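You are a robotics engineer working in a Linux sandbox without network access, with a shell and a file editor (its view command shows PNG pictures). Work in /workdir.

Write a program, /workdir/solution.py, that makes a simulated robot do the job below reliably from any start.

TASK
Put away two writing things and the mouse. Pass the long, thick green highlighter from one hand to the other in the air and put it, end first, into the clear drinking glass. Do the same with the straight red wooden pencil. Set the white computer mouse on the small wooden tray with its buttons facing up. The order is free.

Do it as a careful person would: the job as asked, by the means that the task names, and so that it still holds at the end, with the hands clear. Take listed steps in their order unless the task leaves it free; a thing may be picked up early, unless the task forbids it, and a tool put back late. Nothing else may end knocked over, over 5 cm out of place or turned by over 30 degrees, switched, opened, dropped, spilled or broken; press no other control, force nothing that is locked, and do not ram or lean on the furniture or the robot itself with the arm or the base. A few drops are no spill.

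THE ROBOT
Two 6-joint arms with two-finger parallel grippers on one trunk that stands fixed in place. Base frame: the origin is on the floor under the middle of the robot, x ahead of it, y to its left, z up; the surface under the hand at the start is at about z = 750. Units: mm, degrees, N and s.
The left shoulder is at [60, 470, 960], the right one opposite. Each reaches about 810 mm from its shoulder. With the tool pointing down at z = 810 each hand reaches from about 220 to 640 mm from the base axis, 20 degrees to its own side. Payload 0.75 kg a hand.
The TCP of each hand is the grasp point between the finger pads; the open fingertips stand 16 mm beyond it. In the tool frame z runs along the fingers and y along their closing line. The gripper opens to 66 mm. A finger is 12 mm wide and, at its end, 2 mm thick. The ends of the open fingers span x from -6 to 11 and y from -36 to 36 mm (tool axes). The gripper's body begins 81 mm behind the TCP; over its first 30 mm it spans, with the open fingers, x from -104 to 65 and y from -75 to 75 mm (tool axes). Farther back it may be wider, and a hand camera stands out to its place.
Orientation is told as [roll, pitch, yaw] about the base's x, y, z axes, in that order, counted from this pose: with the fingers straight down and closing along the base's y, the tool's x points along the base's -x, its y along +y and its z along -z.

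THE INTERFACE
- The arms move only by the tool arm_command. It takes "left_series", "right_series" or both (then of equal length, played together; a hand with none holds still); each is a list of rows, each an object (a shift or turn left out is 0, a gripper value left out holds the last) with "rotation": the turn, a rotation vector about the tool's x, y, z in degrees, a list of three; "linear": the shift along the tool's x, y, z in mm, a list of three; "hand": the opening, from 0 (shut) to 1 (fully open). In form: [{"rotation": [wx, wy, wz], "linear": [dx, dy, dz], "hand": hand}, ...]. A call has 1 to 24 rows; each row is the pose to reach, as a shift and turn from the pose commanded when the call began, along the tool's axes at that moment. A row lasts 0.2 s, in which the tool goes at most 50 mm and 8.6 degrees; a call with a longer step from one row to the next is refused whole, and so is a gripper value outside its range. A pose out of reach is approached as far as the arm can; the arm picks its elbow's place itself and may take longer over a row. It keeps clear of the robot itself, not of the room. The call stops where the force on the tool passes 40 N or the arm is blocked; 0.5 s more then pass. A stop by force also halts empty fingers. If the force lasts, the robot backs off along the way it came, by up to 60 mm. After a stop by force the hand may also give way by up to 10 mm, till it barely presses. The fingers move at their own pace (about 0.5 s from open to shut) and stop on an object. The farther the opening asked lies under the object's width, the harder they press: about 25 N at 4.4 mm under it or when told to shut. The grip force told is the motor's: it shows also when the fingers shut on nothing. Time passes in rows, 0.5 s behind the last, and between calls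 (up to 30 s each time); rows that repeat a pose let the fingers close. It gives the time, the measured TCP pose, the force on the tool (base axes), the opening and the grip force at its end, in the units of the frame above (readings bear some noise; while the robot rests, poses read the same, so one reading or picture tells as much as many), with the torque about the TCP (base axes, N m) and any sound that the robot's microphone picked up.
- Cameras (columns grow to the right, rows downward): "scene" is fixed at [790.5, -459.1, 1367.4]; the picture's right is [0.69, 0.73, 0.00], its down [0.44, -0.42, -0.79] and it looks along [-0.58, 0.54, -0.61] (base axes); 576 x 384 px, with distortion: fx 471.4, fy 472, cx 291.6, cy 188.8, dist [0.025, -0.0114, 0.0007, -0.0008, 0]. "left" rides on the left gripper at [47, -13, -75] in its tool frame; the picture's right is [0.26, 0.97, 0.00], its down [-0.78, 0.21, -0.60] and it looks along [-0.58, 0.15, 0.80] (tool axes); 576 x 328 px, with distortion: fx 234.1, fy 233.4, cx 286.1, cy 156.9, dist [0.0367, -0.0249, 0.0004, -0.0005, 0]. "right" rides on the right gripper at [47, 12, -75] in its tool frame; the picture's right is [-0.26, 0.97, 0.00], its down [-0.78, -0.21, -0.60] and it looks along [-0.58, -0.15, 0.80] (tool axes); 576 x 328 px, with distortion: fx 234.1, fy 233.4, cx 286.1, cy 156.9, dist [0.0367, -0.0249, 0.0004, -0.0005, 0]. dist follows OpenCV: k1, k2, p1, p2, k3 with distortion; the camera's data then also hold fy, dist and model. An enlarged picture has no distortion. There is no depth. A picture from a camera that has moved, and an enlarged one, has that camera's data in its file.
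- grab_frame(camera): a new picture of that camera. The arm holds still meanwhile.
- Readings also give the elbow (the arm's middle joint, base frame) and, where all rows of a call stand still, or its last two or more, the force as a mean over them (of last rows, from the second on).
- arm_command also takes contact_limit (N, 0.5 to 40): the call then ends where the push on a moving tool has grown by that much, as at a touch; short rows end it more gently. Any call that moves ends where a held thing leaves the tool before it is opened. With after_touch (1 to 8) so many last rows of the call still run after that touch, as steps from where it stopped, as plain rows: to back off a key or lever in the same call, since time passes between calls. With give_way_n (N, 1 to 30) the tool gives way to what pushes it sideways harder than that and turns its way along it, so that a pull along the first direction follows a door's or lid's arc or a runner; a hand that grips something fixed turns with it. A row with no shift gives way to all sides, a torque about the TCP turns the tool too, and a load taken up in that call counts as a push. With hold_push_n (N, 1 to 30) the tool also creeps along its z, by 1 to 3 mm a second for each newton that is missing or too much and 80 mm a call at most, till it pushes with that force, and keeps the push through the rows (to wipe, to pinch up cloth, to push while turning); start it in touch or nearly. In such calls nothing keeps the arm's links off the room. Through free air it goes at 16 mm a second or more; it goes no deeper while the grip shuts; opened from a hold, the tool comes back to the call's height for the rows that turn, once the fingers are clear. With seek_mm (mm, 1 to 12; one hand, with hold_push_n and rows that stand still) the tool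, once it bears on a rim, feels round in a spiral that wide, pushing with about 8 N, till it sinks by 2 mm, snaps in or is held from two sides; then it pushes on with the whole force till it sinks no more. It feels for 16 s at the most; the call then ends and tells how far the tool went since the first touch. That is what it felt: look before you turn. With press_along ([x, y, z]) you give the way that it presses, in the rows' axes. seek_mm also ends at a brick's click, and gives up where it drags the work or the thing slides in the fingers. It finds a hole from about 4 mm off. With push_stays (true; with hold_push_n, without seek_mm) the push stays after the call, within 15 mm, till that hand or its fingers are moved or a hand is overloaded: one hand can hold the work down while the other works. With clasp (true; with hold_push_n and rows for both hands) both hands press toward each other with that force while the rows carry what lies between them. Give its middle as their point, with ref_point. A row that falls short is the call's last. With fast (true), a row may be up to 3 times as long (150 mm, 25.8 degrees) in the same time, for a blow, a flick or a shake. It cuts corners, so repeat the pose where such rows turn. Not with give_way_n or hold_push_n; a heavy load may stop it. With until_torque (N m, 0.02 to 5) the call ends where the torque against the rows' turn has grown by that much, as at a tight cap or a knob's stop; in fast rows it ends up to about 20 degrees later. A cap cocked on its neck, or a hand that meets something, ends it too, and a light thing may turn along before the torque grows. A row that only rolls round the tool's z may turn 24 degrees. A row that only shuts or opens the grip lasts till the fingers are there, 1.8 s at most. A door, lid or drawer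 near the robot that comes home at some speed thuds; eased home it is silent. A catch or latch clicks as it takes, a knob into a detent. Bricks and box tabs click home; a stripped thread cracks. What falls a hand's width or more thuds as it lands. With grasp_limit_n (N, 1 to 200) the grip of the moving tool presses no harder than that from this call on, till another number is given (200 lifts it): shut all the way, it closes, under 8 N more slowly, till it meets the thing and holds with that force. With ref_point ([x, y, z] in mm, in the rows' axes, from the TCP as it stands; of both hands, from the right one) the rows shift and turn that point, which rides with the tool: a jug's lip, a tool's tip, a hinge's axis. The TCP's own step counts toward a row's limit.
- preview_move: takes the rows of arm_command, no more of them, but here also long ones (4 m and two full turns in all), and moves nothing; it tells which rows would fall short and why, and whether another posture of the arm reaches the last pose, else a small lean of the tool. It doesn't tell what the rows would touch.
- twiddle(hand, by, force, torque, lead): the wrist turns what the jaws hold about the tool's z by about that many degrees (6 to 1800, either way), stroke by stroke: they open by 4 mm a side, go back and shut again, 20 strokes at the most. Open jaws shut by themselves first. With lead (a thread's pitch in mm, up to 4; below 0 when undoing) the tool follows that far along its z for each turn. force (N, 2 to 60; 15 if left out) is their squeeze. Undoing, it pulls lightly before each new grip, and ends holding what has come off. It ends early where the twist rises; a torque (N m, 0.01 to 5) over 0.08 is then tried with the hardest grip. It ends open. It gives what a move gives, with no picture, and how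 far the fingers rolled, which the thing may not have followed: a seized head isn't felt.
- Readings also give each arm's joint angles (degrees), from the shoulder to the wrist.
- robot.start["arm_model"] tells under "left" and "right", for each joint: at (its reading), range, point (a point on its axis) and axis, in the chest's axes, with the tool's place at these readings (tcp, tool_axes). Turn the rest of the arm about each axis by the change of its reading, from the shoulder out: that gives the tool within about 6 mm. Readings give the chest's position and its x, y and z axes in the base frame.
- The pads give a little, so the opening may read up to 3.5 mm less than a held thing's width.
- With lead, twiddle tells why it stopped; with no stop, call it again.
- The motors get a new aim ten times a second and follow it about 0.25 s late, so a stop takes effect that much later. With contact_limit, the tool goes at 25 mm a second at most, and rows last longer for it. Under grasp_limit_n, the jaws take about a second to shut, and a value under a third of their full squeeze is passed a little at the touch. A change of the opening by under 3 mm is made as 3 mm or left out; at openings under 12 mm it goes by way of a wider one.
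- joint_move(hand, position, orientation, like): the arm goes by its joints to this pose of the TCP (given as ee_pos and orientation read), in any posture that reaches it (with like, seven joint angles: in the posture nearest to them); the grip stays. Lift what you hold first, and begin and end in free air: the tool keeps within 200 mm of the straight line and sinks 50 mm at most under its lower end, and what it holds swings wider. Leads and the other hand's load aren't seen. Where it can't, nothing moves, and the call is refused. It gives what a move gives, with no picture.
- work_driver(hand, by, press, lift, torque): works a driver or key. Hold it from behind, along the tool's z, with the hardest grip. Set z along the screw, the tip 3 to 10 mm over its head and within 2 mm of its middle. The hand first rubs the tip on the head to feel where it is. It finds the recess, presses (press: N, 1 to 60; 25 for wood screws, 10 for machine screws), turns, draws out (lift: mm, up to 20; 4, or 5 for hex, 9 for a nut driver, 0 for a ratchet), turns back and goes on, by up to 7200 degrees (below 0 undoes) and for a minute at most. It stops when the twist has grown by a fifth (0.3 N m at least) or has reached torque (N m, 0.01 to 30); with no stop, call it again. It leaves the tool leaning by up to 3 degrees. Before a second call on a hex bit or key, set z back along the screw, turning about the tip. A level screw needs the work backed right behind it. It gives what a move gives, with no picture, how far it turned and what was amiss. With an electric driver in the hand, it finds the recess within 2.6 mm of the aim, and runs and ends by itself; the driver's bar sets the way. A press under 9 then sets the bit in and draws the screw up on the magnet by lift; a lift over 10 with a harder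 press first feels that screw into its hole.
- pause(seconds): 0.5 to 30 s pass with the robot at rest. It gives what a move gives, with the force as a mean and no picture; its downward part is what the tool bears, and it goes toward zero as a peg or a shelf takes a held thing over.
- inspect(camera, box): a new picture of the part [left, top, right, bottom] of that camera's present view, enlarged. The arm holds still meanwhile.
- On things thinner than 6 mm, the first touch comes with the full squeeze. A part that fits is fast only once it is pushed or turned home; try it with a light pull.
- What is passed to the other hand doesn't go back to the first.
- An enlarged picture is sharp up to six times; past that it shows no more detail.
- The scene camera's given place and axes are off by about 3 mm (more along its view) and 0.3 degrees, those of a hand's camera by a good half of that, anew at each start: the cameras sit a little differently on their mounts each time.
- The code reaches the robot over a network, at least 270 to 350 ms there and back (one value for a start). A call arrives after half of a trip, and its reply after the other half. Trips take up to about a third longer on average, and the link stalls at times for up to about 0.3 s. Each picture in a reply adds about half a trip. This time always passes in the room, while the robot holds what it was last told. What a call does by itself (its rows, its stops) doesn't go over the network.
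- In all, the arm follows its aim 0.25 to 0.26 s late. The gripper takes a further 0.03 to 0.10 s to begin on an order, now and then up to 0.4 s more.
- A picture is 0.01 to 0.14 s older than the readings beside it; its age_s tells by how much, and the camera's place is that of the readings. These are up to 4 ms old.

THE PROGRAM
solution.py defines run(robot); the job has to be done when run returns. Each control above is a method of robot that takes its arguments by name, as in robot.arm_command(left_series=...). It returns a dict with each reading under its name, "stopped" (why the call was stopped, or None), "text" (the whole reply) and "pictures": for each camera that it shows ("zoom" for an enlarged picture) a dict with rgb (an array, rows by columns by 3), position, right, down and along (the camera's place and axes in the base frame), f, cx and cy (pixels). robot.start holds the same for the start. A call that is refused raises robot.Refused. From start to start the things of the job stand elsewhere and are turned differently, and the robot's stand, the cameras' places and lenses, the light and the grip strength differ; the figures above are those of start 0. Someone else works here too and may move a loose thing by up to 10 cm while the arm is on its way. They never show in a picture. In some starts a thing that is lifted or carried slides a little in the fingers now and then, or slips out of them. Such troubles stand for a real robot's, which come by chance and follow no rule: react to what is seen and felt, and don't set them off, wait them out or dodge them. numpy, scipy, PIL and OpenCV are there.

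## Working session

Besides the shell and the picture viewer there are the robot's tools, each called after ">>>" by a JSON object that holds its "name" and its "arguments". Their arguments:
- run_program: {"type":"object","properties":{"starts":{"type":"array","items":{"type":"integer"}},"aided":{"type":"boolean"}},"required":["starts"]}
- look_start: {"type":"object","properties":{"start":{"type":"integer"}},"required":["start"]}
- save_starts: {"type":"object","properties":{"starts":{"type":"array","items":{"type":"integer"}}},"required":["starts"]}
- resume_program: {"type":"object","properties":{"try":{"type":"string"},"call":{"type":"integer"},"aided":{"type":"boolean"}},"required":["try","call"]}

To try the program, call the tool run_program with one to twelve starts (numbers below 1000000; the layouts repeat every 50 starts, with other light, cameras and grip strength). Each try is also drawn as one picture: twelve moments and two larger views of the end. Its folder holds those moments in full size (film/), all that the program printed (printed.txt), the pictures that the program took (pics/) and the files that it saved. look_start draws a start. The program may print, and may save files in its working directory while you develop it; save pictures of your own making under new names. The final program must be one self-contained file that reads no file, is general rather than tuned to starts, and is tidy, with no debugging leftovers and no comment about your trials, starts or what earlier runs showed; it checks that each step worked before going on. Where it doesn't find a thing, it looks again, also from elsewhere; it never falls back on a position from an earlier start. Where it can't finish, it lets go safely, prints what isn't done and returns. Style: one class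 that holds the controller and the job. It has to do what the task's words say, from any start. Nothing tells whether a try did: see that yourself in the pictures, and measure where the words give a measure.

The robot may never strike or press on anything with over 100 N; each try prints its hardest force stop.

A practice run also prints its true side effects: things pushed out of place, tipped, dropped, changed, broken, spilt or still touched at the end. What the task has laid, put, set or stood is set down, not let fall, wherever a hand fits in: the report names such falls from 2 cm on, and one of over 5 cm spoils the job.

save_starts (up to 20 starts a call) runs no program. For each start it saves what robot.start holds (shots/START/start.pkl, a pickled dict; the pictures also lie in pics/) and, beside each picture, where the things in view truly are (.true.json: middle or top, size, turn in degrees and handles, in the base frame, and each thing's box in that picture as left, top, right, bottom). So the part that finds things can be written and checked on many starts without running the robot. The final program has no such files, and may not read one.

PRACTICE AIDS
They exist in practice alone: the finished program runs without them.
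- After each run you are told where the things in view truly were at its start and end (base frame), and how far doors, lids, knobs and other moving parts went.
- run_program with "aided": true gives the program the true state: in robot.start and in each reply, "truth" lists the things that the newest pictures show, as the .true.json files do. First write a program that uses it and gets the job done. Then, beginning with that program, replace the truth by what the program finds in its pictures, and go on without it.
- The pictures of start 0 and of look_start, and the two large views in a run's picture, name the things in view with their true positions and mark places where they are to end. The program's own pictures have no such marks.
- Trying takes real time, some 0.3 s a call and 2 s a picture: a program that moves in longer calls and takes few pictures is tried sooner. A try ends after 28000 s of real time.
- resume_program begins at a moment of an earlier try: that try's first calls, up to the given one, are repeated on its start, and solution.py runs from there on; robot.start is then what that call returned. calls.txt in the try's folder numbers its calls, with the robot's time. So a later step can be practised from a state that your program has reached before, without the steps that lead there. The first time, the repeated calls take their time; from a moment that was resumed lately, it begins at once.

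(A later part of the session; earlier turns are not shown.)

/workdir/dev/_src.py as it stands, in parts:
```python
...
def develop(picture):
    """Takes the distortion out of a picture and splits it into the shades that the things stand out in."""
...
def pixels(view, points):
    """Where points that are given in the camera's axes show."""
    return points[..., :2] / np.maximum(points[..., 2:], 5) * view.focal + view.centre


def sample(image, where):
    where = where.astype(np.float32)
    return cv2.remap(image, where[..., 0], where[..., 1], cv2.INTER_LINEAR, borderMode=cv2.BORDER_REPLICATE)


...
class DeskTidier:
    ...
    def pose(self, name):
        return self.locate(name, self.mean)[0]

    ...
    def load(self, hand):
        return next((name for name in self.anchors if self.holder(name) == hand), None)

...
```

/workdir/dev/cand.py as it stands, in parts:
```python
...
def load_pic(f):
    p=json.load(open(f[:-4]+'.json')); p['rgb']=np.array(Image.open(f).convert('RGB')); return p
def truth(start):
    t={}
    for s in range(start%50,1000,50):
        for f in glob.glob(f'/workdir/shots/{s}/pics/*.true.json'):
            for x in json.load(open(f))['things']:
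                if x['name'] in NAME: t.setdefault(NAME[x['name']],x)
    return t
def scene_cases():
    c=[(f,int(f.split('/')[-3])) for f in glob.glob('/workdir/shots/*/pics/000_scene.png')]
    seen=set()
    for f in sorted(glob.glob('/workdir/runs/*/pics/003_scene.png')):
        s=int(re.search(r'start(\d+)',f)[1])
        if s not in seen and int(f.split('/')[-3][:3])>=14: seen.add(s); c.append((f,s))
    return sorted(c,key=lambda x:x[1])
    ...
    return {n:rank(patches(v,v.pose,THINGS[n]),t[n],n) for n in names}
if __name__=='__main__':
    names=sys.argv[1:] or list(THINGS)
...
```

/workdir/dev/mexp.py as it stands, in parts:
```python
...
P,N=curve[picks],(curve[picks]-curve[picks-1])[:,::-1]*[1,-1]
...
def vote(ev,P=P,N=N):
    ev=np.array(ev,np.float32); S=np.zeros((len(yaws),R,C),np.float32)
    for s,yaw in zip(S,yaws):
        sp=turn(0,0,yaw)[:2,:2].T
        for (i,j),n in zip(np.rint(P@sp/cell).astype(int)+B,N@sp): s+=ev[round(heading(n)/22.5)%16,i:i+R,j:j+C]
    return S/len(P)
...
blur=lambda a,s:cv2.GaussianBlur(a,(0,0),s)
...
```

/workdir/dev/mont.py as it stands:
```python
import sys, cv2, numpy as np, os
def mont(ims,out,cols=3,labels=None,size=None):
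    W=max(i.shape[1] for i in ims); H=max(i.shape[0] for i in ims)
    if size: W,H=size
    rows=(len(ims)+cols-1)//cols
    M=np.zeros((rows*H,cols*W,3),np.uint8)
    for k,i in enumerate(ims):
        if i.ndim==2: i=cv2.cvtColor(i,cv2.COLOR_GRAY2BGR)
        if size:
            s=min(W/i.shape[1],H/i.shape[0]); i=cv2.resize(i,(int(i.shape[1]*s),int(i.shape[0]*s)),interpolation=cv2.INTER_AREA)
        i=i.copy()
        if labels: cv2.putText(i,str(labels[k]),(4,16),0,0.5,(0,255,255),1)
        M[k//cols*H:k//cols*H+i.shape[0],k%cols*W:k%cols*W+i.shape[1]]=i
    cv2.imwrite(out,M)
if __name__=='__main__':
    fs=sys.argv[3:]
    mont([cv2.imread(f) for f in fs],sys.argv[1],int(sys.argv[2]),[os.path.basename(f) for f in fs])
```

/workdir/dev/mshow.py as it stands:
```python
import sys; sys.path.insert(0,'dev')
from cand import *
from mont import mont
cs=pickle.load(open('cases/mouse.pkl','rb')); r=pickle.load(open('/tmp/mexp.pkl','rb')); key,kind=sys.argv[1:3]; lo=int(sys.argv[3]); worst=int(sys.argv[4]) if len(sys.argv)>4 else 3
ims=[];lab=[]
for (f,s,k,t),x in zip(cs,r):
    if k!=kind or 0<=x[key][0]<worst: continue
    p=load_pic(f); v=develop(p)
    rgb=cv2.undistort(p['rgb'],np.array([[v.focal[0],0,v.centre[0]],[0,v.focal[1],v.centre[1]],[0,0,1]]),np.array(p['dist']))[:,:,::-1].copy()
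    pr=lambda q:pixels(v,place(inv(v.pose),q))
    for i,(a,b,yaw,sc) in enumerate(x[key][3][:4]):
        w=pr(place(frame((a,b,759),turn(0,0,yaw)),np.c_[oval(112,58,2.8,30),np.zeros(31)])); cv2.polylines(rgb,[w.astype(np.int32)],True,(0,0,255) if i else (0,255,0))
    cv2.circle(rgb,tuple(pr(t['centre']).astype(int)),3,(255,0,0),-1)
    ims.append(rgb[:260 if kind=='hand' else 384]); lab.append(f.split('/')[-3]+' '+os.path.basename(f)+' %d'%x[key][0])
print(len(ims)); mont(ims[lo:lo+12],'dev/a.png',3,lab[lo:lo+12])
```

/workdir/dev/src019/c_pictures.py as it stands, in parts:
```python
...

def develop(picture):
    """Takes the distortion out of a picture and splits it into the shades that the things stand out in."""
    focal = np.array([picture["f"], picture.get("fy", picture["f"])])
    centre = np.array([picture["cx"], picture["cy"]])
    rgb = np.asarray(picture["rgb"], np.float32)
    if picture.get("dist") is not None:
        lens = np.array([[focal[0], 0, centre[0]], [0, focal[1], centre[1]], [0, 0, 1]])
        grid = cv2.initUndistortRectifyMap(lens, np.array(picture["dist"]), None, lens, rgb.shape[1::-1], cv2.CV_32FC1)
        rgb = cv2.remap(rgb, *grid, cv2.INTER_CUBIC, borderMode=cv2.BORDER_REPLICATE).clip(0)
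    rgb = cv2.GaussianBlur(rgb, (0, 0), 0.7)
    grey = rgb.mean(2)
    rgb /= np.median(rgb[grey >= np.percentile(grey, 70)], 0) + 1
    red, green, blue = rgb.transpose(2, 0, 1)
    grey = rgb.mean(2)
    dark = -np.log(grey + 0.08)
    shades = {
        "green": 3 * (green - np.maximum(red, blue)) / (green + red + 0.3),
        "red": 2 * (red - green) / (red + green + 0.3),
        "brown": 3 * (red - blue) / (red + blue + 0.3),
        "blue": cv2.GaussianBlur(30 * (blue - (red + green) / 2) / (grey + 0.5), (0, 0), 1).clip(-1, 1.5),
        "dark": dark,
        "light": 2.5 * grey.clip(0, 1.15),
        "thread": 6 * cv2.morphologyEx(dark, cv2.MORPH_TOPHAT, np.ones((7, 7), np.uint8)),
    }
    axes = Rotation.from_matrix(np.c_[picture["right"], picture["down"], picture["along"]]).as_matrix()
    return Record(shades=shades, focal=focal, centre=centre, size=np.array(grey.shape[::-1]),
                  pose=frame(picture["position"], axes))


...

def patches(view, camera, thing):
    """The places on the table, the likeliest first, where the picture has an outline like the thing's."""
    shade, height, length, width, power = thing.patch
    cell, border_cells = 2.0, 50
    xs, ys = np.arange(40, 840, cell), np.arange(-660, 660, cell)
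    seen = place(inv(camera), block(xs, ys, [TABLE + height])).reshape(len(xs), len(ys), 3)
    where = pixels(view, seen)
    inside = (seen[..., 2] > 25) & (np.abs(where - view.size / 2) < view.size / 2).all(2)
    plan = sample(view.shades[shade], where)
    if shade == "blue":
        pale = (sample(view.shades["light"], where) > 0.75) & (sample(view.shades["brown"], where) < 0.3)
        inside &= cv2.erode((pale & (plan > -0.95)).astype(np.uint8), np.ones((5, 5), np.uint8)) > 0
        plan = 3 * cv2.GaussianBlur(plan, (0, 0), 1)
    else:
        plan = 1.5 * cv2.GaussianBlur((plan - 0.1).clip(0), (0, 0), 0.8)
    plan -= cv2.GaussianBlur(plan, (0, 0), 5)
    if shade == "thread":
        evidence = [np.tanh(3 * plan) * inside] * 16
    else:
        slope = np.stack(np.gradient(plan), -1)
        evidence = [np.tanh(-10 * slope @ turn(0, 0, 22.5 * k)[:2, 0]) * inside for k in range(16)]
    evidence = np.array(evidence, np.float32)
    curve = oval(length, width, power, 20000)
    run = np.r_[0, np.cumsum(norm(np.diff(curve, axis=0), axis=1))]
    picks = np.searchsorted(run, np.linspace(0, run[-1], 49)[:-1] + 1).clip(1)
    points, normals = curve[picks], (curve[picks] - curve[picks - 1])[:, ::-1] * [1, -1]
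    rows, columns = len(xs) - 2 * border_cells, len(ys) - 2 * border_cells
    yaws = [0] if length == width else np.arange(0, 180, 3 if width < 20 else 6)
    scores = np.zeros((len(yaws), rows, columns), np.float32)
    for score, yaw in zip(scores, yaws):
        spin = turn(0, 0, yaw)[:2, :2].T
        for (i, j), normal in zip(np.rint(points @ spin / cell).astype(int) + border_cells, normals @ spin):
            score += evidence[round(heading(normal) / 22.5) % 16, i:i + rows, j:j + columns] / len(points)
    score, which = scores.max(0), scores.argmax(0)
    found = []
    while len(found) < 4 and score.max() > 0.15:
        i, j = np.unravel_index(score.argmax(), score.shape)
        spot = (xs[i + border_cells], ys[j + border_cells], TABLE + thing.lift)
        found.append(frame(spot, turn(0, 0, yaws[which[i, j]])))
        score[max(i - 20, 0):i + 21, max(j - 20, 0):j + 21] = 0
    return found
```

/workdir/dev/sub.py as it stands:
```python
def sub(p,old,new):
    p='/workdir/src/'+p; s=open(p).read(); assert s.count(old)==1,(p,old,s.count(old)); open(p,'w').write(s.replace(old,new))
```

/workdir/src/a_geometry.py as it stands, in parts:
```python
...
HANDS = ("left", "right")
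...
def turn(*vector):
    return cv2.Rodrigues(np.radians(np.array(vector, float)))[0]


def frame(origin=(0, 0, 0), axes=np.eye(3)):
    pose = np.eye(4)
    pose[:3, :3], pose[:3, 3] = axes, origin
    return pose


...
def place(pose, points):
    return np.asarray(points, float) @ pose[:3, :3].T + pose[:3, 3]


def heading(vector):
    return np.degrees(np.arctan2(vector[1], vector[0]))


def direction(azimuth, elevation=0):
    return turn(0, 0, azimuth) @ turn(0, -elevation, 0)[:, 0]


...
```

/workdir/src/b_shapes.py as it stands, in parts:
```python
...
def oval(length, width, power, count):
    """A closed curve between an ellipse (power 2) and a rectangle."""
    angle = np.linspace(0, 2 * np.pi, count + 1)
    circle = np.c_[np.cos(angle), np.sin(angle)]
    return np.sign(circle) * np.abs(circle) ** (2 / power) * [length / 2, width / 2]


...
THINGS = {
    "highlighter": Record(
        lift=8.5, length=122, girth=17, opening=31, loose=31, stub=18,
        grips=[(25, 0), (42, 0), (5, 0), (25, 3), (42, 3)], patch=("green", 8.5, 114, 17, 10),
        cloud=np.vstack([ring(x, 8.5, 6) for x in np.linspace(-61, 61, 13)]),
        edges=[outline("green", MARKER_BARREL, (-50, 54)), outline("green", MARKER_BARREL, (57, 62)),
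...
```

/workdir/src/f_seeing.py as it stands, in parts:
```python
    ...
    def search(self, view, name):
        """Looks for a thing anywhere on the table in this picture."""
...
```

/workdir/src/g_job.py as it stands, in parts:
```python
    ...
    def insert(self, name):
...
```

View /workdir/dev/a.png

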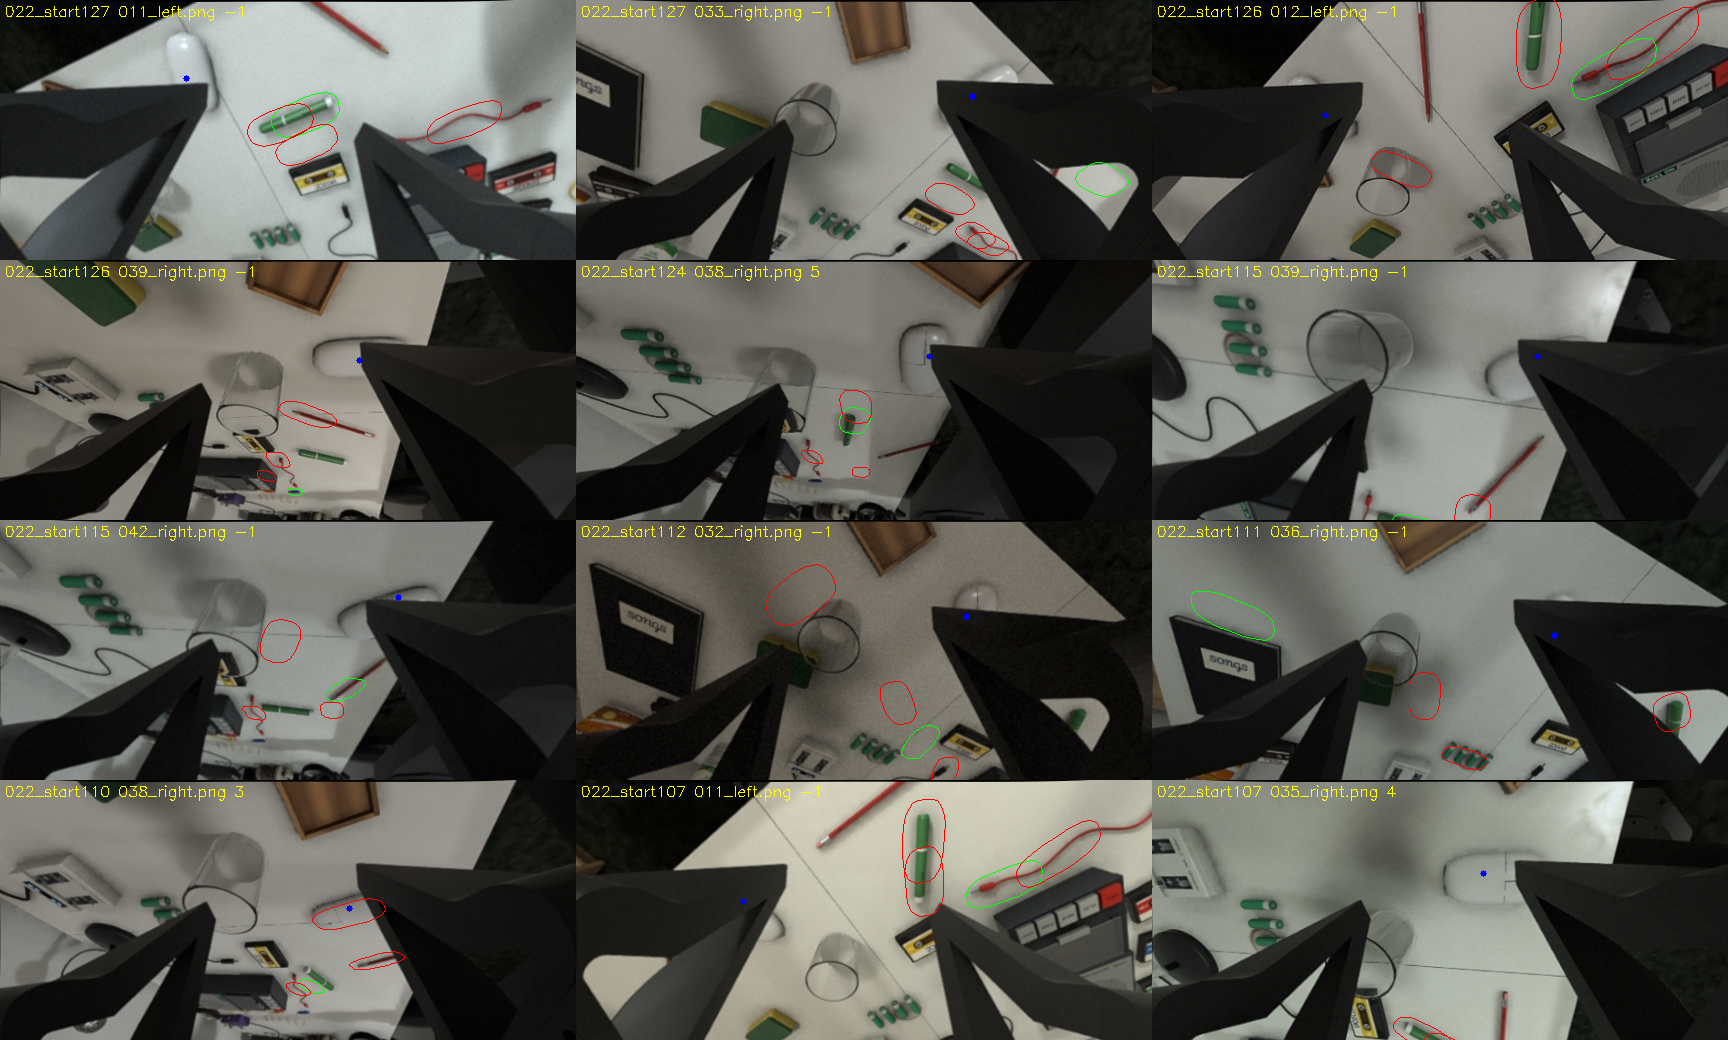

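```bash
cd /workdir && cat > dev/mcases.py <<'E'
"""Collects pictures that show the mouse at its start place."""
import sys; sys.path.insert(0,'dev')
from cand import *
cases=[(f,s,'scene') for f,s in scene_cases()]
seen=set(); allf=[]
for d in sorted(glob.glob('/workdir/runs/0[12]*_start*'),reverse=True):
    s=int(re.search(r'start(\d+)',d)[1])
    if s in seen or int(d.split('/')[-1][:3])<14: continue
    seen.add(s)
    allf+=[(f,s) for f in sorted(glob.glob(d+'/pics/*_left.png')+glob.glob(d+'/pics/*_right.png'),key=lambda f:int(os.path.basename(f).split('_')[0]))[2:14]]
mask={h:np.mean([cv2.imread(f,0)<50 for f,s in allf if h in f],0)>0.75 for h in HANDS}
for f,s in allf:
    t=truth(s)['mouse']; p=load_pic(f); pose=frame(p['position'],np.c_[p['right'],p['down'],p['along']])
    v=Record(focal=np.array([p['f']]*2),centre=np.array([p['cx'],p['cy']]))
    w=pixels(v,place(inv(pose)@frame(t['centre'],turn(0,0,t['yaw']+90)),np.c_[oval(150,96,2.8,30),np.zeros(31)])).astype(int)
    if (w>=0).all() and (w<[576,328]).all() and mask['left' if 'left' in f else 'right'][w[:,1],w[:,0]].mean()<0.1 and norm(pose[:3,3]-t['centre'])<560: cases.append((f,s,'hand'))
print(len(cases),sum(c[2]=='hand' for c in cases))
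pickle.dump([(f,s,k,truth(s)['mouse']) for f,s,k in cases],open('cases/mouse.pkl','wb'))
E
python3 dev/mcases.py
cat > /tmp/st.py <<'E'
import sys; sys.path.insert(0,'dev')
from cand import *
cs=pickle.load(open('cases/mouse.pkl','rb')); R=[];T=[]
for f,s,k,t in cs:
    if k!='scene': continue
    v=develop(load_pic(f))
    for tt,out,pts in ((t,R,np.c_[np.vstack([oval(80,34,2.8,12),oval(40,17,2.8,8)]),np.full(22,6)]@turn(0,0,t['yaw']+90).T),(truth(s)['tray'],T,np.c_[np.vstack([oval(80,34,2.8,12),oval(40,17,2.8,8)]),np.full(22,0)]@turn(0,0,truth(s)['tray']['yaw']).T)):
        w=pixels(v,place(inv(v.pose),pts+tt['centre']))
        out.append([np.percentile(sample(v.shades[n],w[None]),q) for n,q in(('light',10),('light',50),('brown',50),('brown',90),('green',90),('red',50),('red',90))])
np.set_printoptions(precision=2,suppress=True)
print('light10 light50 brown50 brown90 green90 red50 red90'); print(np.percentile(R,[0,2,10,50,90,98,100],0)); print(np.percentile(T,[0,2,10,50,90,98,100],0))
E
python3 /tmp/st.py
```

```text
283 135
light10 light50 brown50 brown90 green90 red50 red90
[[ 1.39  1.45 -0.07 -0.06 -0.04 -0.01 -0.01]
 [ 1.66  2.12 -0.06 -0.05 -0.04 -0.01 -0.01]
 [ 2.07  2.36 -0.05 -0.03 -0.03 -0.01 -0.  ]
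 [ 2.37  2.6  -0.03 -0.01 -0.01 -0.    0.  ]
 [ 2.56  2.85 -0.01  0.01 -0.01  0.    0.01]
 [ 2.82  2.88 -0.    0.02 -0.    0.    0.01]
 [ 2.88  2.88  0.02  0.04  0.    0.01  0.01]]
[[ 0.6   0.82  0.4   0.47 -0.39  0.16  0.18]
 [ 0.73  0.87  0.44  0.49 -0.37  0.17  0.18]
 [ 0.84  1.02  0.45  0.52 -0.35  0.18  0.19]
 [ 1.1   1.27  0.61  0.68 -0.31  0.22  0.23]
 [ 1.36  1.48  0.77  0.81 -0.24  0.25  0.26]
 [ 1.42  1.57  0.84  0.89 -0.24  0.27  0.29]
 [ 1.44  1.59  0.89  0.93 -0.22  0.28  0.3 ]]
```

```bash
cd /workdir && cat > /tmp/v2.py <<'E'
def variants(sh,inside):
    pale=(sh['light']>0.75)&(sh['brown']<0.3)&(sh['blue']>-0.95)
    ins=inside&(cv2.erode(pale.astype(np.uint8),np.ones((5,5),np.uint8))>0)
    b=3*blur(sh['blue'],1); b-=blur(b,5); gb=np.stack(np.gradient(b),-1)
    eb=np.array([np.tanh(-10*gb@n) for n in ns])
    Sb=vote(eb*ins); Sb2=vote(eb*inside)
    d=blur(sh['dark'],1); gd=np.stack(np.gradient(d),-1)
    e=np.array([np.tanh(np.abs(60*gd@n))*inside for n in ns])
    Se=vote(e-np.roll(e,4,0))
    el=np.array([np.tanh(60*gd@n)*inside for n in ns])
    Sl=vote(el-np.abs(np.roll(el,4,0)))
    white=(sh['light']>0.9)&(np.abs(sh['brown'])<0.2)&(np.abs(sh['green'])<0.15)&inside
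    core=blur(white.astype(np.float32),4)
    Si=vote([core]*16,P[::4]*[0.65,0.3],N[::4])
    g=(Si-0.85).clip(0)/0.15
    return dict(old=Sb,oldg=Sb*g,b2=Sb2*g,be=(Sb+Se)*g,b2e=(Sb2+Se)*g,b2l=(Sb2+Sl)*g,b2el=(Sb2+Se+Sl)*g,e=Se*g,l=Sl*g)
E
time python3 dev/mexp.py /tmp/v2.py
```

```text
old scene {-1: 9, 0: 126, 1: 9, 2: 2, 3: 2} score p5 0.53 med 0.75; rival med 0.56 ['9s', '10r', '50r', '68r', '70r', '115s', '115r', '116r', '154s', '157s', '216s']
old hand {-1: 6, 0: 123, 1: 4, 4: 2} score p5 0.56 med 0.82; rival med 0.51 ['112r017', '75r038', '63r040', '59r037', '25r038', '16r020', '17r016', '13r036']
oldg scene {-1: 7, 0: 135, 1: 3, 2: 2, 3: 1} score p5 0.52 med 0.75; rival med 0.46 ['10r', '70r', '115s', '115r', '116r', '154s', '157s', '216s']
oldg hand {-1: 7, 0: 125, 1: 1, 5: 2} score p5 0.49 med 0.81; rival med 0.42 ['124r035', '112r017', '63r040', '59r037', '18r038', '25r038', '16r020', '17r016', '13r036']
b2 scene {-1: 5, 0: 130, 1: 10, 2: 1, 3: 1, 5: 1} score p5 0.57 med 0.76; rival med 0.54 ['9s', '10s', '10r', '70r', '115s', '115r', '157s']
b2 hand {-1: 8, 0: 124, 1: 1, 2: 2} score p5 0.52 med 0.82; rival med 0.49 ['124r035', '112r017', '63r040', '59r037', '25r038', '24r035', '17r016', '13r036']
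be scene {-1: 5, 0: 140, 1: 1, 2: 1, 3: 1} score p5 0.79 med 1.09; rival med 0.67 ['68r', '70r', '115r', '116r', '157s', '216s']
be hand {-1: 5, 0: 127, 1: 2, 2: 1} score p5 0.71 med 1.16; rival med 0.63 ['124r035', '112r017', '16r020', '17r016', '13r036']
b2e scene {-1: 2, 0: 139, 1: 5, 2: 1, 4: 1} score p5 0.80 med 1.11; rival med 0.75 ['70r', '115r', '157s']
b2e hand {-1: 5, 0: 128, 1: 1, 4: 1} score p5 0.75 med 1.19; rival med 0.69 ['124r035', '112r017', '63r040', '21r017', '17r016', '13r036']
b2l scene {-1: 17, 0: 117, 1: 8, 2: 3, 3: 2, 5: 1} score p5 0.69 med 1.06; rival med 0.69 ['5s', '9s', '10s', '10r', '17s', '23s', '26s', '26r', '28s', '28r', '52r', '68r', '70r', '76r']
b2l hand {-1: 11, 0: 114, 1: 7, 2: 2, 4: 1} score p5 0.65 med 1.11; rival med 0.65 ['124r035', '75r038', '68r042', '63r040', '59r016', '18r017', '25r038', '24r017', '21r017', '9r016', '17r016', '13r036']
b2el scene {-1: 16, 0: 119, 1: 4, 2: 4, 3: 3, 5: 2} score p5 0.94 med 1.41; rival med 0.99 ['1s', '1r', '3s', '9s', '10s', '10r', '17s', '23s', '26s', '26r', '28s', '28r', '52r', '68r']
b2el hand {-1: 11, 0: 114, 1: 6, 2: 2, 4: 1, 5: 1} score p5 0.94 med 1.53; rival med 0.93 ['124r017', '124r035', '75r038', '68r039', '68r042', '74r017', '63r040', '59r016', '18r017', '25r038', '9r016', '16r020', '17r016']
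e scene {-1: 39, 0: 77, 1: 20, 2: 8, 3: 4} score p5 0.36 med 0.45; rival med 0.41 ['0s', '0r', '1s', '1r', '3s', '3r', '5s', '7s', '7r', '9s', '16s', '17s', '18s', '18r']
e hand {-1: 11, 0: 105, 1: 16, 2: 3} score p5 0.39 med 0.50; rival med 0.39 ['112r017', '52r041', '63r040', '59r014', '59r016', '2r049', '9r014', '16r020', '15r019', '12r017', '13r036']
l scene {-1: 65, 0: 52, 1: 19, 2: 4, 3: 3, 4: 3, 5: 2} score p5 0.28 med 0.35; rival med 0.34 ['3s', '3r', '4s', '4r', '5s', '7s', '9s', '9r', '10s', '10r', '11s', '14s', '14r', '15r']
l hand {-1: 39, 0: 71, 1: 10, 2: 5, 3: 3, 4: 2, 5: 5} score p5 0.26 med 0.42; rival med 0.33 ['124r035', '117r035', '112r014', '112r017', '111r042', '108r036', '78r016', '78r034', '78r037', '75r035', '75r038', '68r021', '68r039', '68r042']
real	1m34.707s
user	2m41.443s
sys	0m19.846s
```

```bash
cd /workdir && python3 dev/mshow.py b2e scene 0 1; cat > /tmp/v3.py <<'E'
def variants(sh,inside):
    b=3*blur(sh['blue'],1); b-=blur(b,5); gb=np.stack(np.gradient(b),-1)
    eb=np.array([np.tanh(-10*gb@n) for n in ns])
    Sb2=vote(eb*inside); Sb3=vote((eb-np.abs(np.roll(eb,4,0))*0.5)*inside)
    d=blur(sh['dark'],1); gd=np.stack(np.gradient(d),-1)
    e=np.array([np.tanh(np.abs(60*gd@n))*inside for n in ns])
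    Se=vote(e-np.roll(e,4,0))
    # orientation of the edges, smoothed: structure tensor
    z=(gd@[1,1j]); z2=z*z; z2=(blur(z2.real,1.5)+1j*blur(z2.imag,1.5))/(blur(np.abs(z2),1.5)+0.0001)
    Ss=vote([(z2*np.conj((n@[1,1j])**2)).real*inside for n in ns])
    d=blur(sh['dark'],1.5); H=np.stack([np.stack(np.gradient(g),-1) for g in np.gradient(d)],-1)
    h=np.array([np.tanh(-150*(H@n)@n)*inside for n in ns])
    Sh=vote(h)
    white=(sh['light']>0.9)&(np.abs(sh['brown'])<0.2)&(np.abs(sh['green'])<0.15)&inside
    core=blur(white.astype(np.float32),4)
    Si=vote([core]*16,P[::4]*[0.65,0.3],N[::4])
    g=(Si-0.85).clip(0)/0.15
    return dict(b2e=(Sb2+Se)*g,b3e=(Sb3+Se)*g,s=Ss*g,b2s=(Sb2+Ss)*g,b2ss=(Sb2+2*Ss)*g,h=Sh*g,b2h=(Sb2+Sh)*g,b2sh=(Sb2+Ss+Sh)*g,b2ee=(Sb2+2*Se)*g)
E
cp dev/a.png dev/b.png; time python3 dev/mexp.py /tmp/v3.py
```

```text
9
b2e scene {-1: 2, 0: 139, 1: 5, 2: 1, 4: 1} score p5 0.80 med 1.11; rival med 0.75 ['70r', '115r', '157s']
b2e hand {-1: 5, 0: 128, 1: 1, 4: 1} score p5 0.75 med 1.19; rival med 0.69 ['124r035', '112r017', '63r040', '21r017', '17r016', '13r036']
b3e scene {-1: 4, 0: 141, 1: 3} score p5 0.59 med 0.94; rival med 0.54 ['1r', '70r', '115r', '157s']
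b3e hand {-1: 5, 0: 128, 1: 2} score p5 0.57 med 0.99; rival med 0.52 ['124r035', '112r017', '63r040', '17r016', '13r036']
s scene {-1: 18, 0: 121, 1: 4, 2: 4, 3: 1} score p5 0.56 med 0.66; rival med 0.55 ['0s', '0r', '3s', '3r', '7s', '9s', '17s', '18s', '18r', '23r', '68r', '157s', '158s', '165s']
s hand {-1: 8, 0: 101, 1: 17, 2: 8, 5: 1} score p5 0.56 med 0.70; rival med 0.60 ['112r017', '108r036', '68r021', '52r041', '79r034', '2r049', '18r017', '16r017', '12r017']
b2s scene {-1: 4, 0: 138, 1: 2, 2: 3, 3: 1} score p5 1.04 med 1.35; rival med 0.95 ['10r', '68r', '70r', '157s', '168s']
b2s hand {-1: 11, 0: 123, 1: 1} score p5 1.03 med 1.50; rival med 0.91 ['124r035', '112r017', '71r017', '68r039', '79r034', '63r040', '21r017', '16r020', '12r017', '17r016', '13r036']
b2ss scene {-1: 3, 0: 135, 1: 9, 5: 1} score p5 1.46 med 1.96; rival med 1.44 ['68r', '70r', '157s', '168s']
b2ss hand {-1: 8, 0: 122, 1: 3, 2: 2} score p5 1.52 med 2.15; rival med 1.41 ['124r035', '112r017', '79r034', '63r040', '21r017', '16r020', '12r017', '13r036']
h scene {-1: 8, 0: 116, 1: 10, 2: 7, 3: 4, 4: 3} score p5 0.47 med 0.69; rival med 0.55 ['14r', '15s', '15r', '16s', '16r', '19r', '23s', '23r', '71r', '74r', '171s', '179s', '215s', '216s']
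h hand {-1: 4, 0: 113, 1: 9, 2: 3, 3: 3, 4: 3} score p5 0.45 med 0.70; rival med 0.52 ['112r017', '70r052', '63r040', '50r036', '2r049', '0r032', '12r017', '12r035', '13r036', '1r036']
b2h scene {-1: 1, 0: 145, 1: 2} score p5 0.91 med 1.38; rival med 0.81 ['171s']
b2h hand {-1: 1, 0: 132, 1: 1, 3: 1} score p5 0.92 med 1.48; rival med 0.70 ['112r017', '13r036']
b2sh scene {-1: 1, 0: 147} score p5 1.37 med 1.92; rival med 1.15 ['171s']
b2sh hand {-1: 2, 0: 131, 1: 1, 3: 1} score p5 1.39 med 2.14; rival med 1.05 ['124r035', '112r017', '13r036']
b2ee scene {-1: 4, 0: 135, 1: 6, 2: 3} score p5 1.10 med 1.48; rival med 1.03 ['1s', '1r', '70r', '157s']
b2ee hand {-1: 3, 0: 129, 1: 1, 3: 1, 5: 1} score p5 1.06 med 1.58; rival med 0.98 ['124r035', '112r017', '63r040', '17r016', '13r036']
real	2m17.189s
user	3m53.805s
sys	0m27.493s
```

View /workdir/dev/b.png

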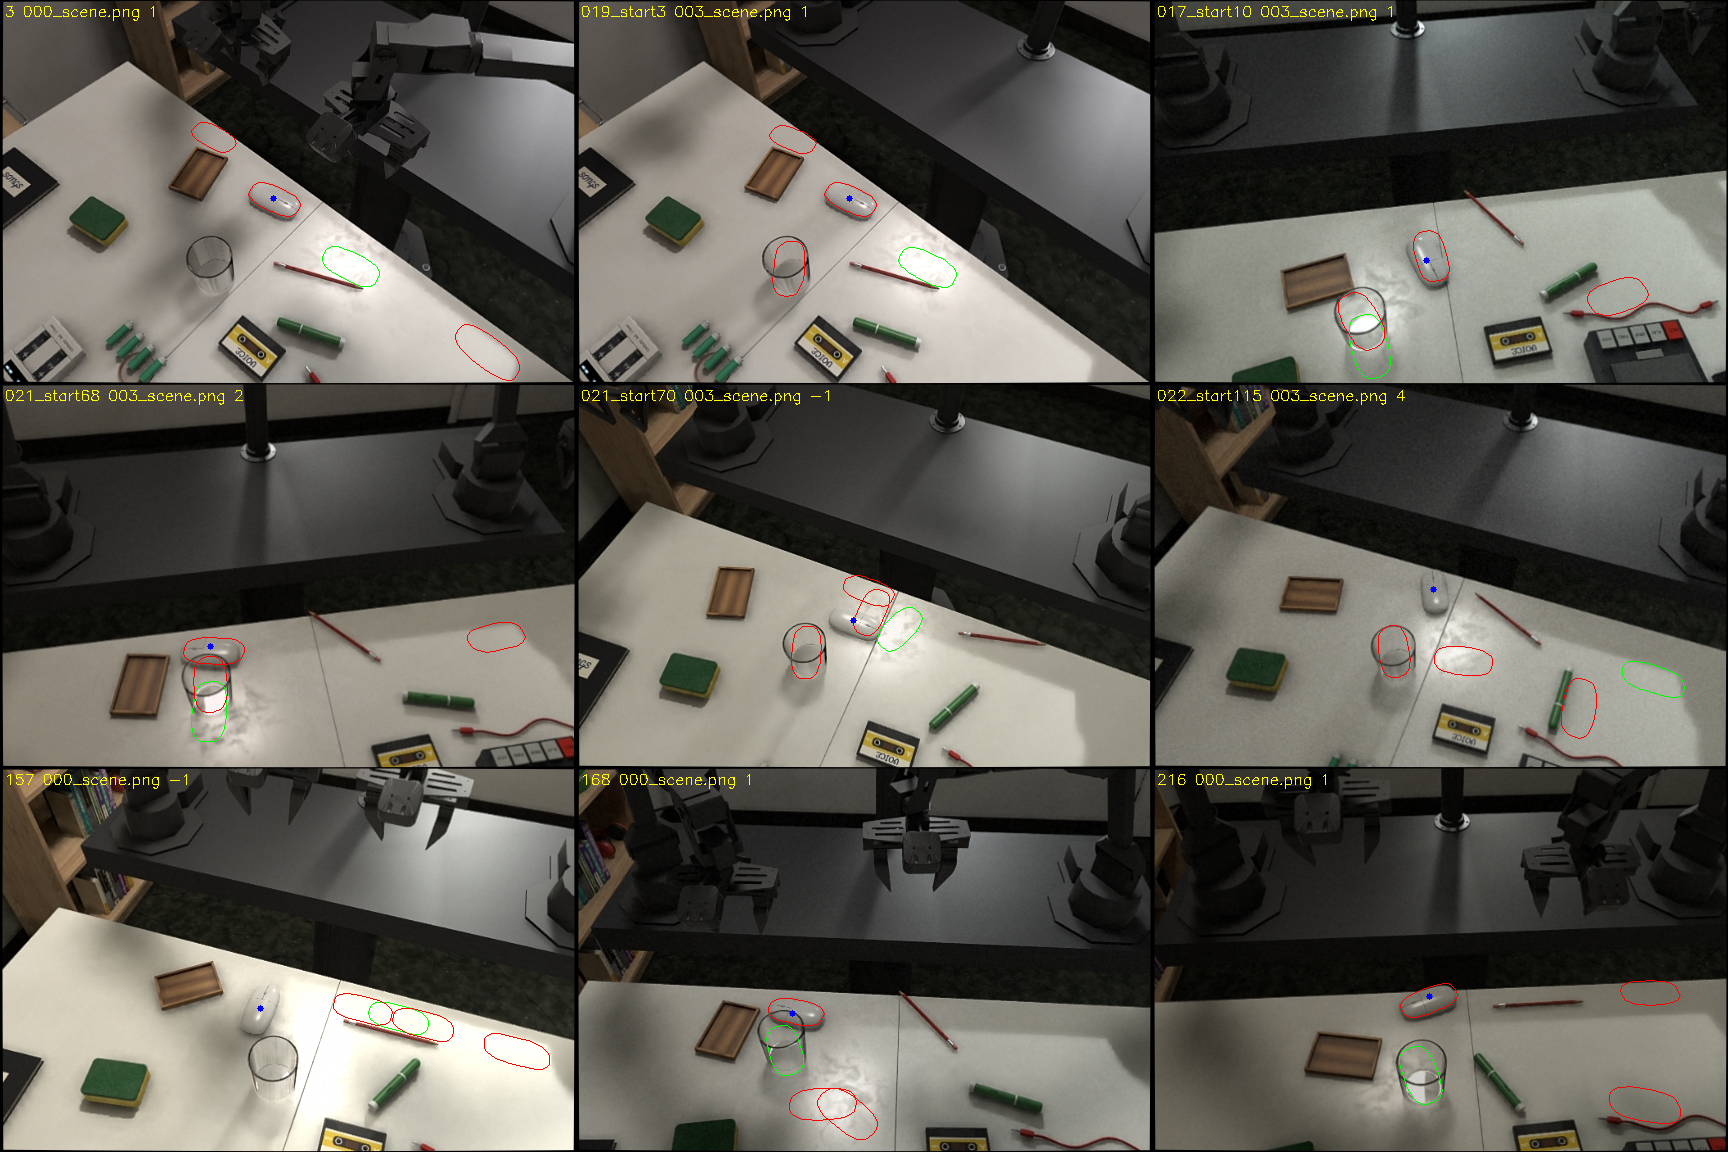

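```bash
cd /workdir && sed -n '/\[64 136s\] STOP/,+14p' runs/022_start126/dbg.txt | cut -c1-220; cat dev/drop_mouse.py; ls runs | awk -F_ '{print $1}' | uniq -c | tr '\n' ' '; grep -h "adopt mouse .* True" runs/0[12]*/dbg.txt | grep -o "mouse [a-z]* True [A-Z]*\|sup [0-9.]*" | paste - - | sort | awk '{k=$2" "$4; v[k]=v[k]" "$NF} END{for(k in v) print k":"v[k]}'; ls runs/022_start126/pics | tail -12
```

```text
[64 136s] STOP stopped in row 12 (right hand): the held thing left the tool; the commanded pose is now the measured one
[64 136s]   !! send ['right'] the mouse has left the right hand
[64 136s]   !! travel ['right'] the mouse has left the right hand
[64 136s]   !! put_mouse [] the mouse has left the right hand
[65 138s] grip right 12.0 -> 12.1 0.0
[66 141s] slide right [ 415.9 -278.8  856.5] miss [ 4.7 -0.9  8.7] [ 0.6 -0.8  0.4] q [ 28  18 104  -1  57 -27] w 12.1 F [-1.8, -1.8, -10.0] cpu 0.0
[68 147s] travel right [ 299.9 -470.1 1079.9] miss [0.  1.  2.2] [-0.2 -0.   0. ] q [  0 -22 108   1  94   0] w 12.1 F [0.2, 1.7, -9.3] cpu 0.0
[69 147s]   see scene sur 0 glas 0.98[-0.  0. -0.] tray 0.62 REJ
[69 147s]   adopt mouse scene True HOME [ 415.5 -278.2  758.9] sup 0.00 (array([ 422.9, -282.3,  760.7]), [0.56, 0.83, -0.01])
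[69 147s] DONE check_home ['mouse', 'scene'] cpu 0
[69 147s] DONE recover ['mouse'] cpu 0
[70 147s]   see scene sur 1 glas 0.98[-0.1 -0.  -0. ] mous 0.97[ 0.1 -0.8 -0.5] penc 1.00[-0.  0.  0.] tray 0.89[-0.4 -0.7 -0. ]
[70 147s] DONE find ['glass'] cpu 0
[71 147s]   see scene sur 0 high 0.99[-0. -0.  0.] penc 1.00[-0. -0. -0.]
[71 147s] DONE find ['highlighter'] cpu 0

# deliberate drops of the mouse near the tray
def run(robot):
    _S.tap=_Tap(robot); job=DeskTidier(_S.tap)
    rng=np.random.default_rng(int(abs(robot.start['left_ee_pos'][0])*10)+SEED)
    verify=job.verify; n=[0]
    def v(names,cams):
        if names==['mouse','tray'] and not n[0]:
            n[0]=1; hand=job.holder('mouse'); p=job.pose(hand)
            d=first-job.spot('tray'); d[2]=0; d=turn(0,0,rng.uniform(-25,25))@d/norm(d)*rng.uniform(15,70); yaw=rng.uniform(-35,35)
            try: job.travel(hand,frame(p[:3,3]+d+[0,0,6],turn(0,0,yaw)@p[:3,:3]))
            except RuntimeError: pass
            _say('NOTE drop',d,yaw); job.grip(hand,66); job.grip(hand,0); job.check_grips()
        return verify(names,cams)
    job.verify=v
    try:
        job.attempt(job.prepare); first=job.spot('mouse'); job.put_away('mouse'); print('done',job.done)
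        for h in HANDS: job.attempt(job.park,h)
    except Exception:
        _say(traceback.format_exc()); print(traceback.format_exc()[-600:])
    pickle.dump(_S.tap.log,open('log.pkl','wb'))
SEED=0
      1 003       2 004       1 005       1 006       6 007       3 008       1 009       1 010       6 011       1 012       6 013       6 014       1 015       2 016       8 017       6 018       8 019       8 020      10 021      12 022 right HOME: 0.00 0.00 0.00 0.00 0.00 0.92 0.93 0.93 0.93 0.93 0.93 0.94 0.94 0.94 0.94 0.94 0.94 0.94 0.94 0.94 0.95 0.95 0.95 0.95 0.96 0.96 0.97 0.97 0.97 0.97 0.97 0.98 0.98 0.98 0.98 0.98 0.98 0.98 0.98 0.98 0.99 0.99 0.99 0.99 0.99 0.99 0.99 0.99 0.99 0.99 1.00 1.00 1.00 1.00 1.00 1.00
right sup: 0.38 0.43 0.75 0.77 0.93 0.94 0.94 0.96 0.97 0.99 0.99 0.99 0.99 0.99 0.99 1.00 1.00 1.00
scene sup: 0.00 0.00 0.00 0.00 0.79 0.84 0.84 0.85 0.85 0.86 0.87 0.87 0.88 0.89 0.91 0.91 0.91 0.91 0.92 0.92 0.92 0.92 0.93 0.93 0.94 0.94 0.94 0.94 0.94 0.95 0.95 0.95 0.95 0.95 0.95 0.95 0.95 0.95 0.95 0.96 0.96 0.96 0.96 0.96 0.96 0.97 0.97 0.97 0.97 0.97 0.97 0.97 0.97 0.97 0.97 0.98 0.98 0.98 0.98 0.98 0.98 0.98 0.98 0.98 0.98 0.98 0.99 0.99 0.99 0.99 0.99 0.99 0.99 1.00 1.00 1.00 1.00 1.00 1.00
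scene HOME: 0.00 0.00 0.00 0.00 0.00 0.00 0.00 0.00 0.00 0.00 0.00 0.00 0.00 0.00 0.00 0.00 0.00 0.00 0.00 0.00 0.00 0.00 0.00 0.00 0.00 0.00 0.00 0.00 0.00 0.00 0.00 0.00 0.00 0.00 0.00 0.00 0.00 0.95 0.97 0.97 0.98 0.98 0.99 0.99 1.00 1.00 1.00 1.00 1.00 1.00
left sup: 1.00
248_left.json
248_left.png
249_zoom.json
249_zoom.png
254_left.json
254_left.png
259_zoom.json
259_zoom.png
260_zoom.json
260_zoom.png
262_zoom.json
262_zoom.png
```

View /workdir/runs/022_start126/film.png

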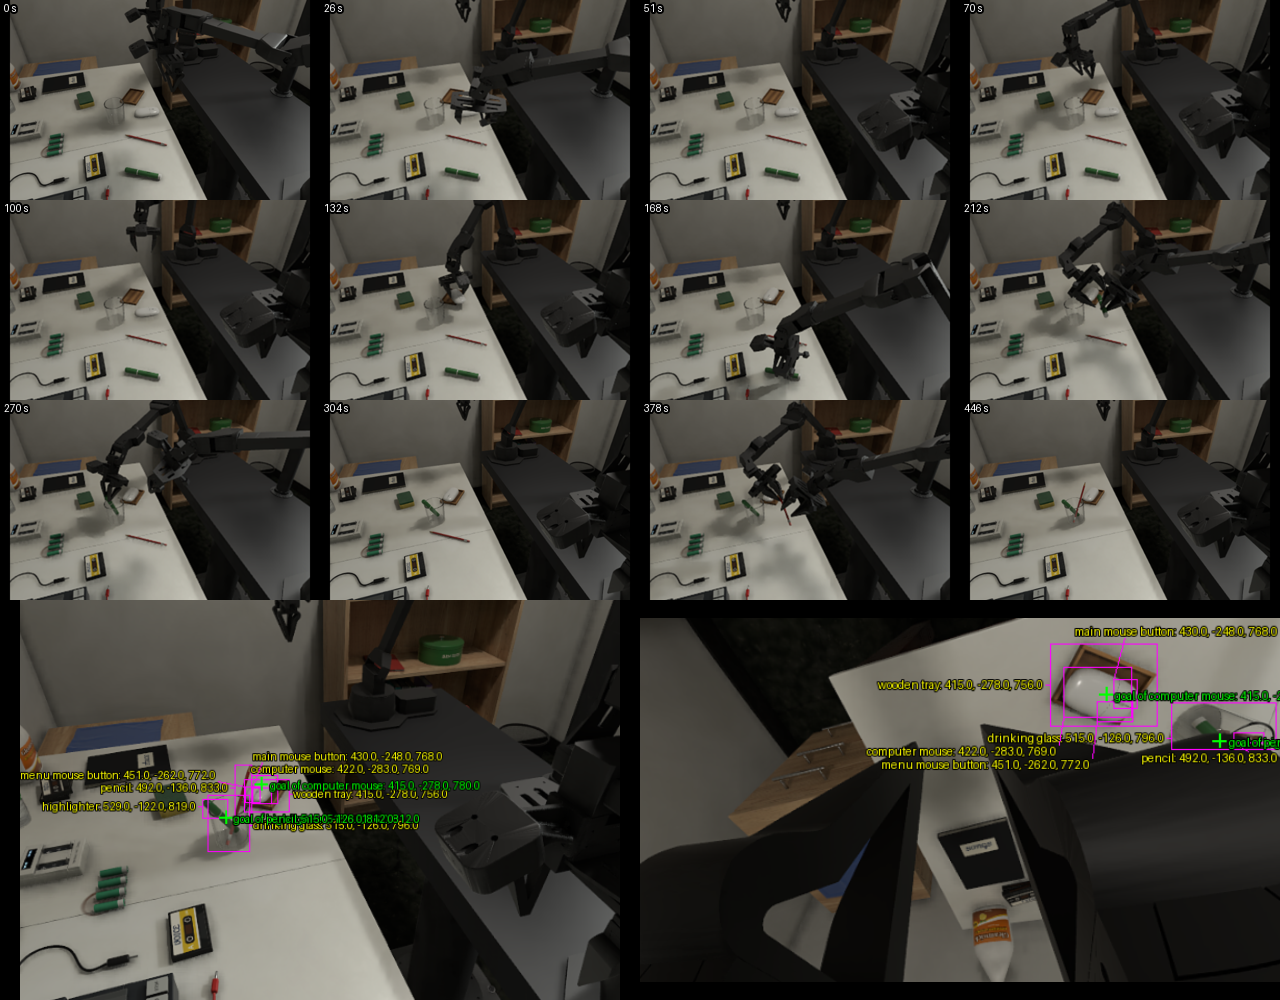

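```bash
cd /workdir && cp -r src dev/src022 && python3 - <<'E'
import sys; sys.path.insert(0,'dev')
from sub import sub
sub('c_pictures.py','''def develop(picture):''','''def blurred(image, sigma):
    return cv2.GaussianBlur(image, (0, 0), sigma)


def gradient(image):
    return np.stack(np.gradient(image, axis=(0, 1)), -1)


def develop(picture):''')
sub('c_pictures.py','rgb = cv2.GaussianBlur(rgb, (0, 0), 0.7)','rgb = blurred(rgb, 0.7)')
sub('c_pictures.py','''        "blue": cv2.GaussianBlur(30 * (blue - (red + green) / 2) / (grey + 0.5), (0, 0), 1).clip(-1, 1.5),
''','''        "blue": blurred(30 * (blue - (red + green) / 2) / (grey + 0.5), 1).clip(-1, 1.5),
        "white": np.float32((grey > 0.35) & (np.ptp(rgb, axis=2) < 0.2 * grey + 0.03)),
''')
sub('c_pictures.py','''def patches(view, camera, thing):''','''def plan_evidence(view, where, shade):
    """How much each of these places looks like a piece of an outline, for 16 ways that the outline may face."""
    ways = [direction(22.5 * k)[:2] for k in range(16)]
    plan = sample(view.shades[shade], where)
    plan = 3 * blurred(plan, 1) if shade == "blue" else 1.5 * blurred((plan - 0.1).clip(0), 0.8)
    plan -= blurred(plan, 5)
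    if shade == "thread":
        return np.array([np.tanh(3 * plan)] * len(ways))
    slope = gradient(plan)
    evidence = np.array([np.tanh(-10 * slope @ way) for way in ways])
    if shade == "blue":  # a white thing's tint is faint, so the shadow round its foot counts as well
        curvature = gradient(gradient(blurred(sample(view.shades["dark"], where), 1.5)))
        evidence += [np.tanh(-150 * curvature @ way @ way) for way in ways]
    return evidence


def patches(view, camera, thing):''')
s=open('src/c_pictures.py').read()
a=s.index("    plan = sample(view.shades[shade], where)\n    if shade == \"blue\":\n        pale"); b=s.index("    curve = oval(length, width, power, 20000)")
s=s[:a]+"    evidence = np.float32(plan_evidence(view, where, shade) * inside)\n"+s[b:]
open('src/c_pictures.py','w').write(s)
sub('c_pictures.py','''    score, which = scores.max(0), scores.argmax(0)
''','''    score, which = scores.max(0), scores.argmax(0)
    if shade == "blue":
        white = blurred(sample(view.shades["white"], where) * inside, 6)
        score *= (white[border_cells:-border_cells, border_cells:-border_cells] - 0.8).clip(0) / 0.2
''')
E
cat > dev/mtest.py <<'E'
import sys; sys.path.insert(0,'dev')
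from cand import *
cv2.setNumThreads(1)
def one(c):
    f,s,kind,t=c; v=develop(load_pic(f)); tol=18 if kind=='scene' else 50
    for i,g in enumerate(patches(v,v.pose,THINGS['mouse'])):
        if norm(g[:2,3]-t['centre'][:2])<tol and abs((heading(g[:3,0])-t['yaw'])%180-90)<16: return i
    return -1
if __name__=='__main__':
    cs=pickle.load(open('cases/mouse.pkl','rb'))
    with Pool(2) as p: r=p.map(one,cs)
    for kind in('scene','hand'):
        z=[(c,x) for c,x in zip(cs,r) if c[2]==kind]; ks=[x for c,x in z]
        print(kind,{i:ks.count(i) for i in sorted(set(ks))},[(c[0][9:],x) for c,x in z if x])
E
time python3 dev/mtest.py
```

```text
scene {-1: 1, 0: 145, 1: 2} [('shots/23/pics/000_scene.png', 1), ('runs/022_start115/pics/003_scene.png', 1), ('shots/171/pics/000_scene.png', -1)]
hand {-1: 1, 0: 131, 1: 2, 3: 1} [('runs/022_start112/pics/017_left.png', -1), ('runs/020_start63/pics/040_right.png', 1), ('runs/017_start7/pics/017_left.png', 1), ('runs/014_start13/pics/036_right.png', 3)]
real	1m21.617s
user	2m27.382s
sys	0m9.837s
```

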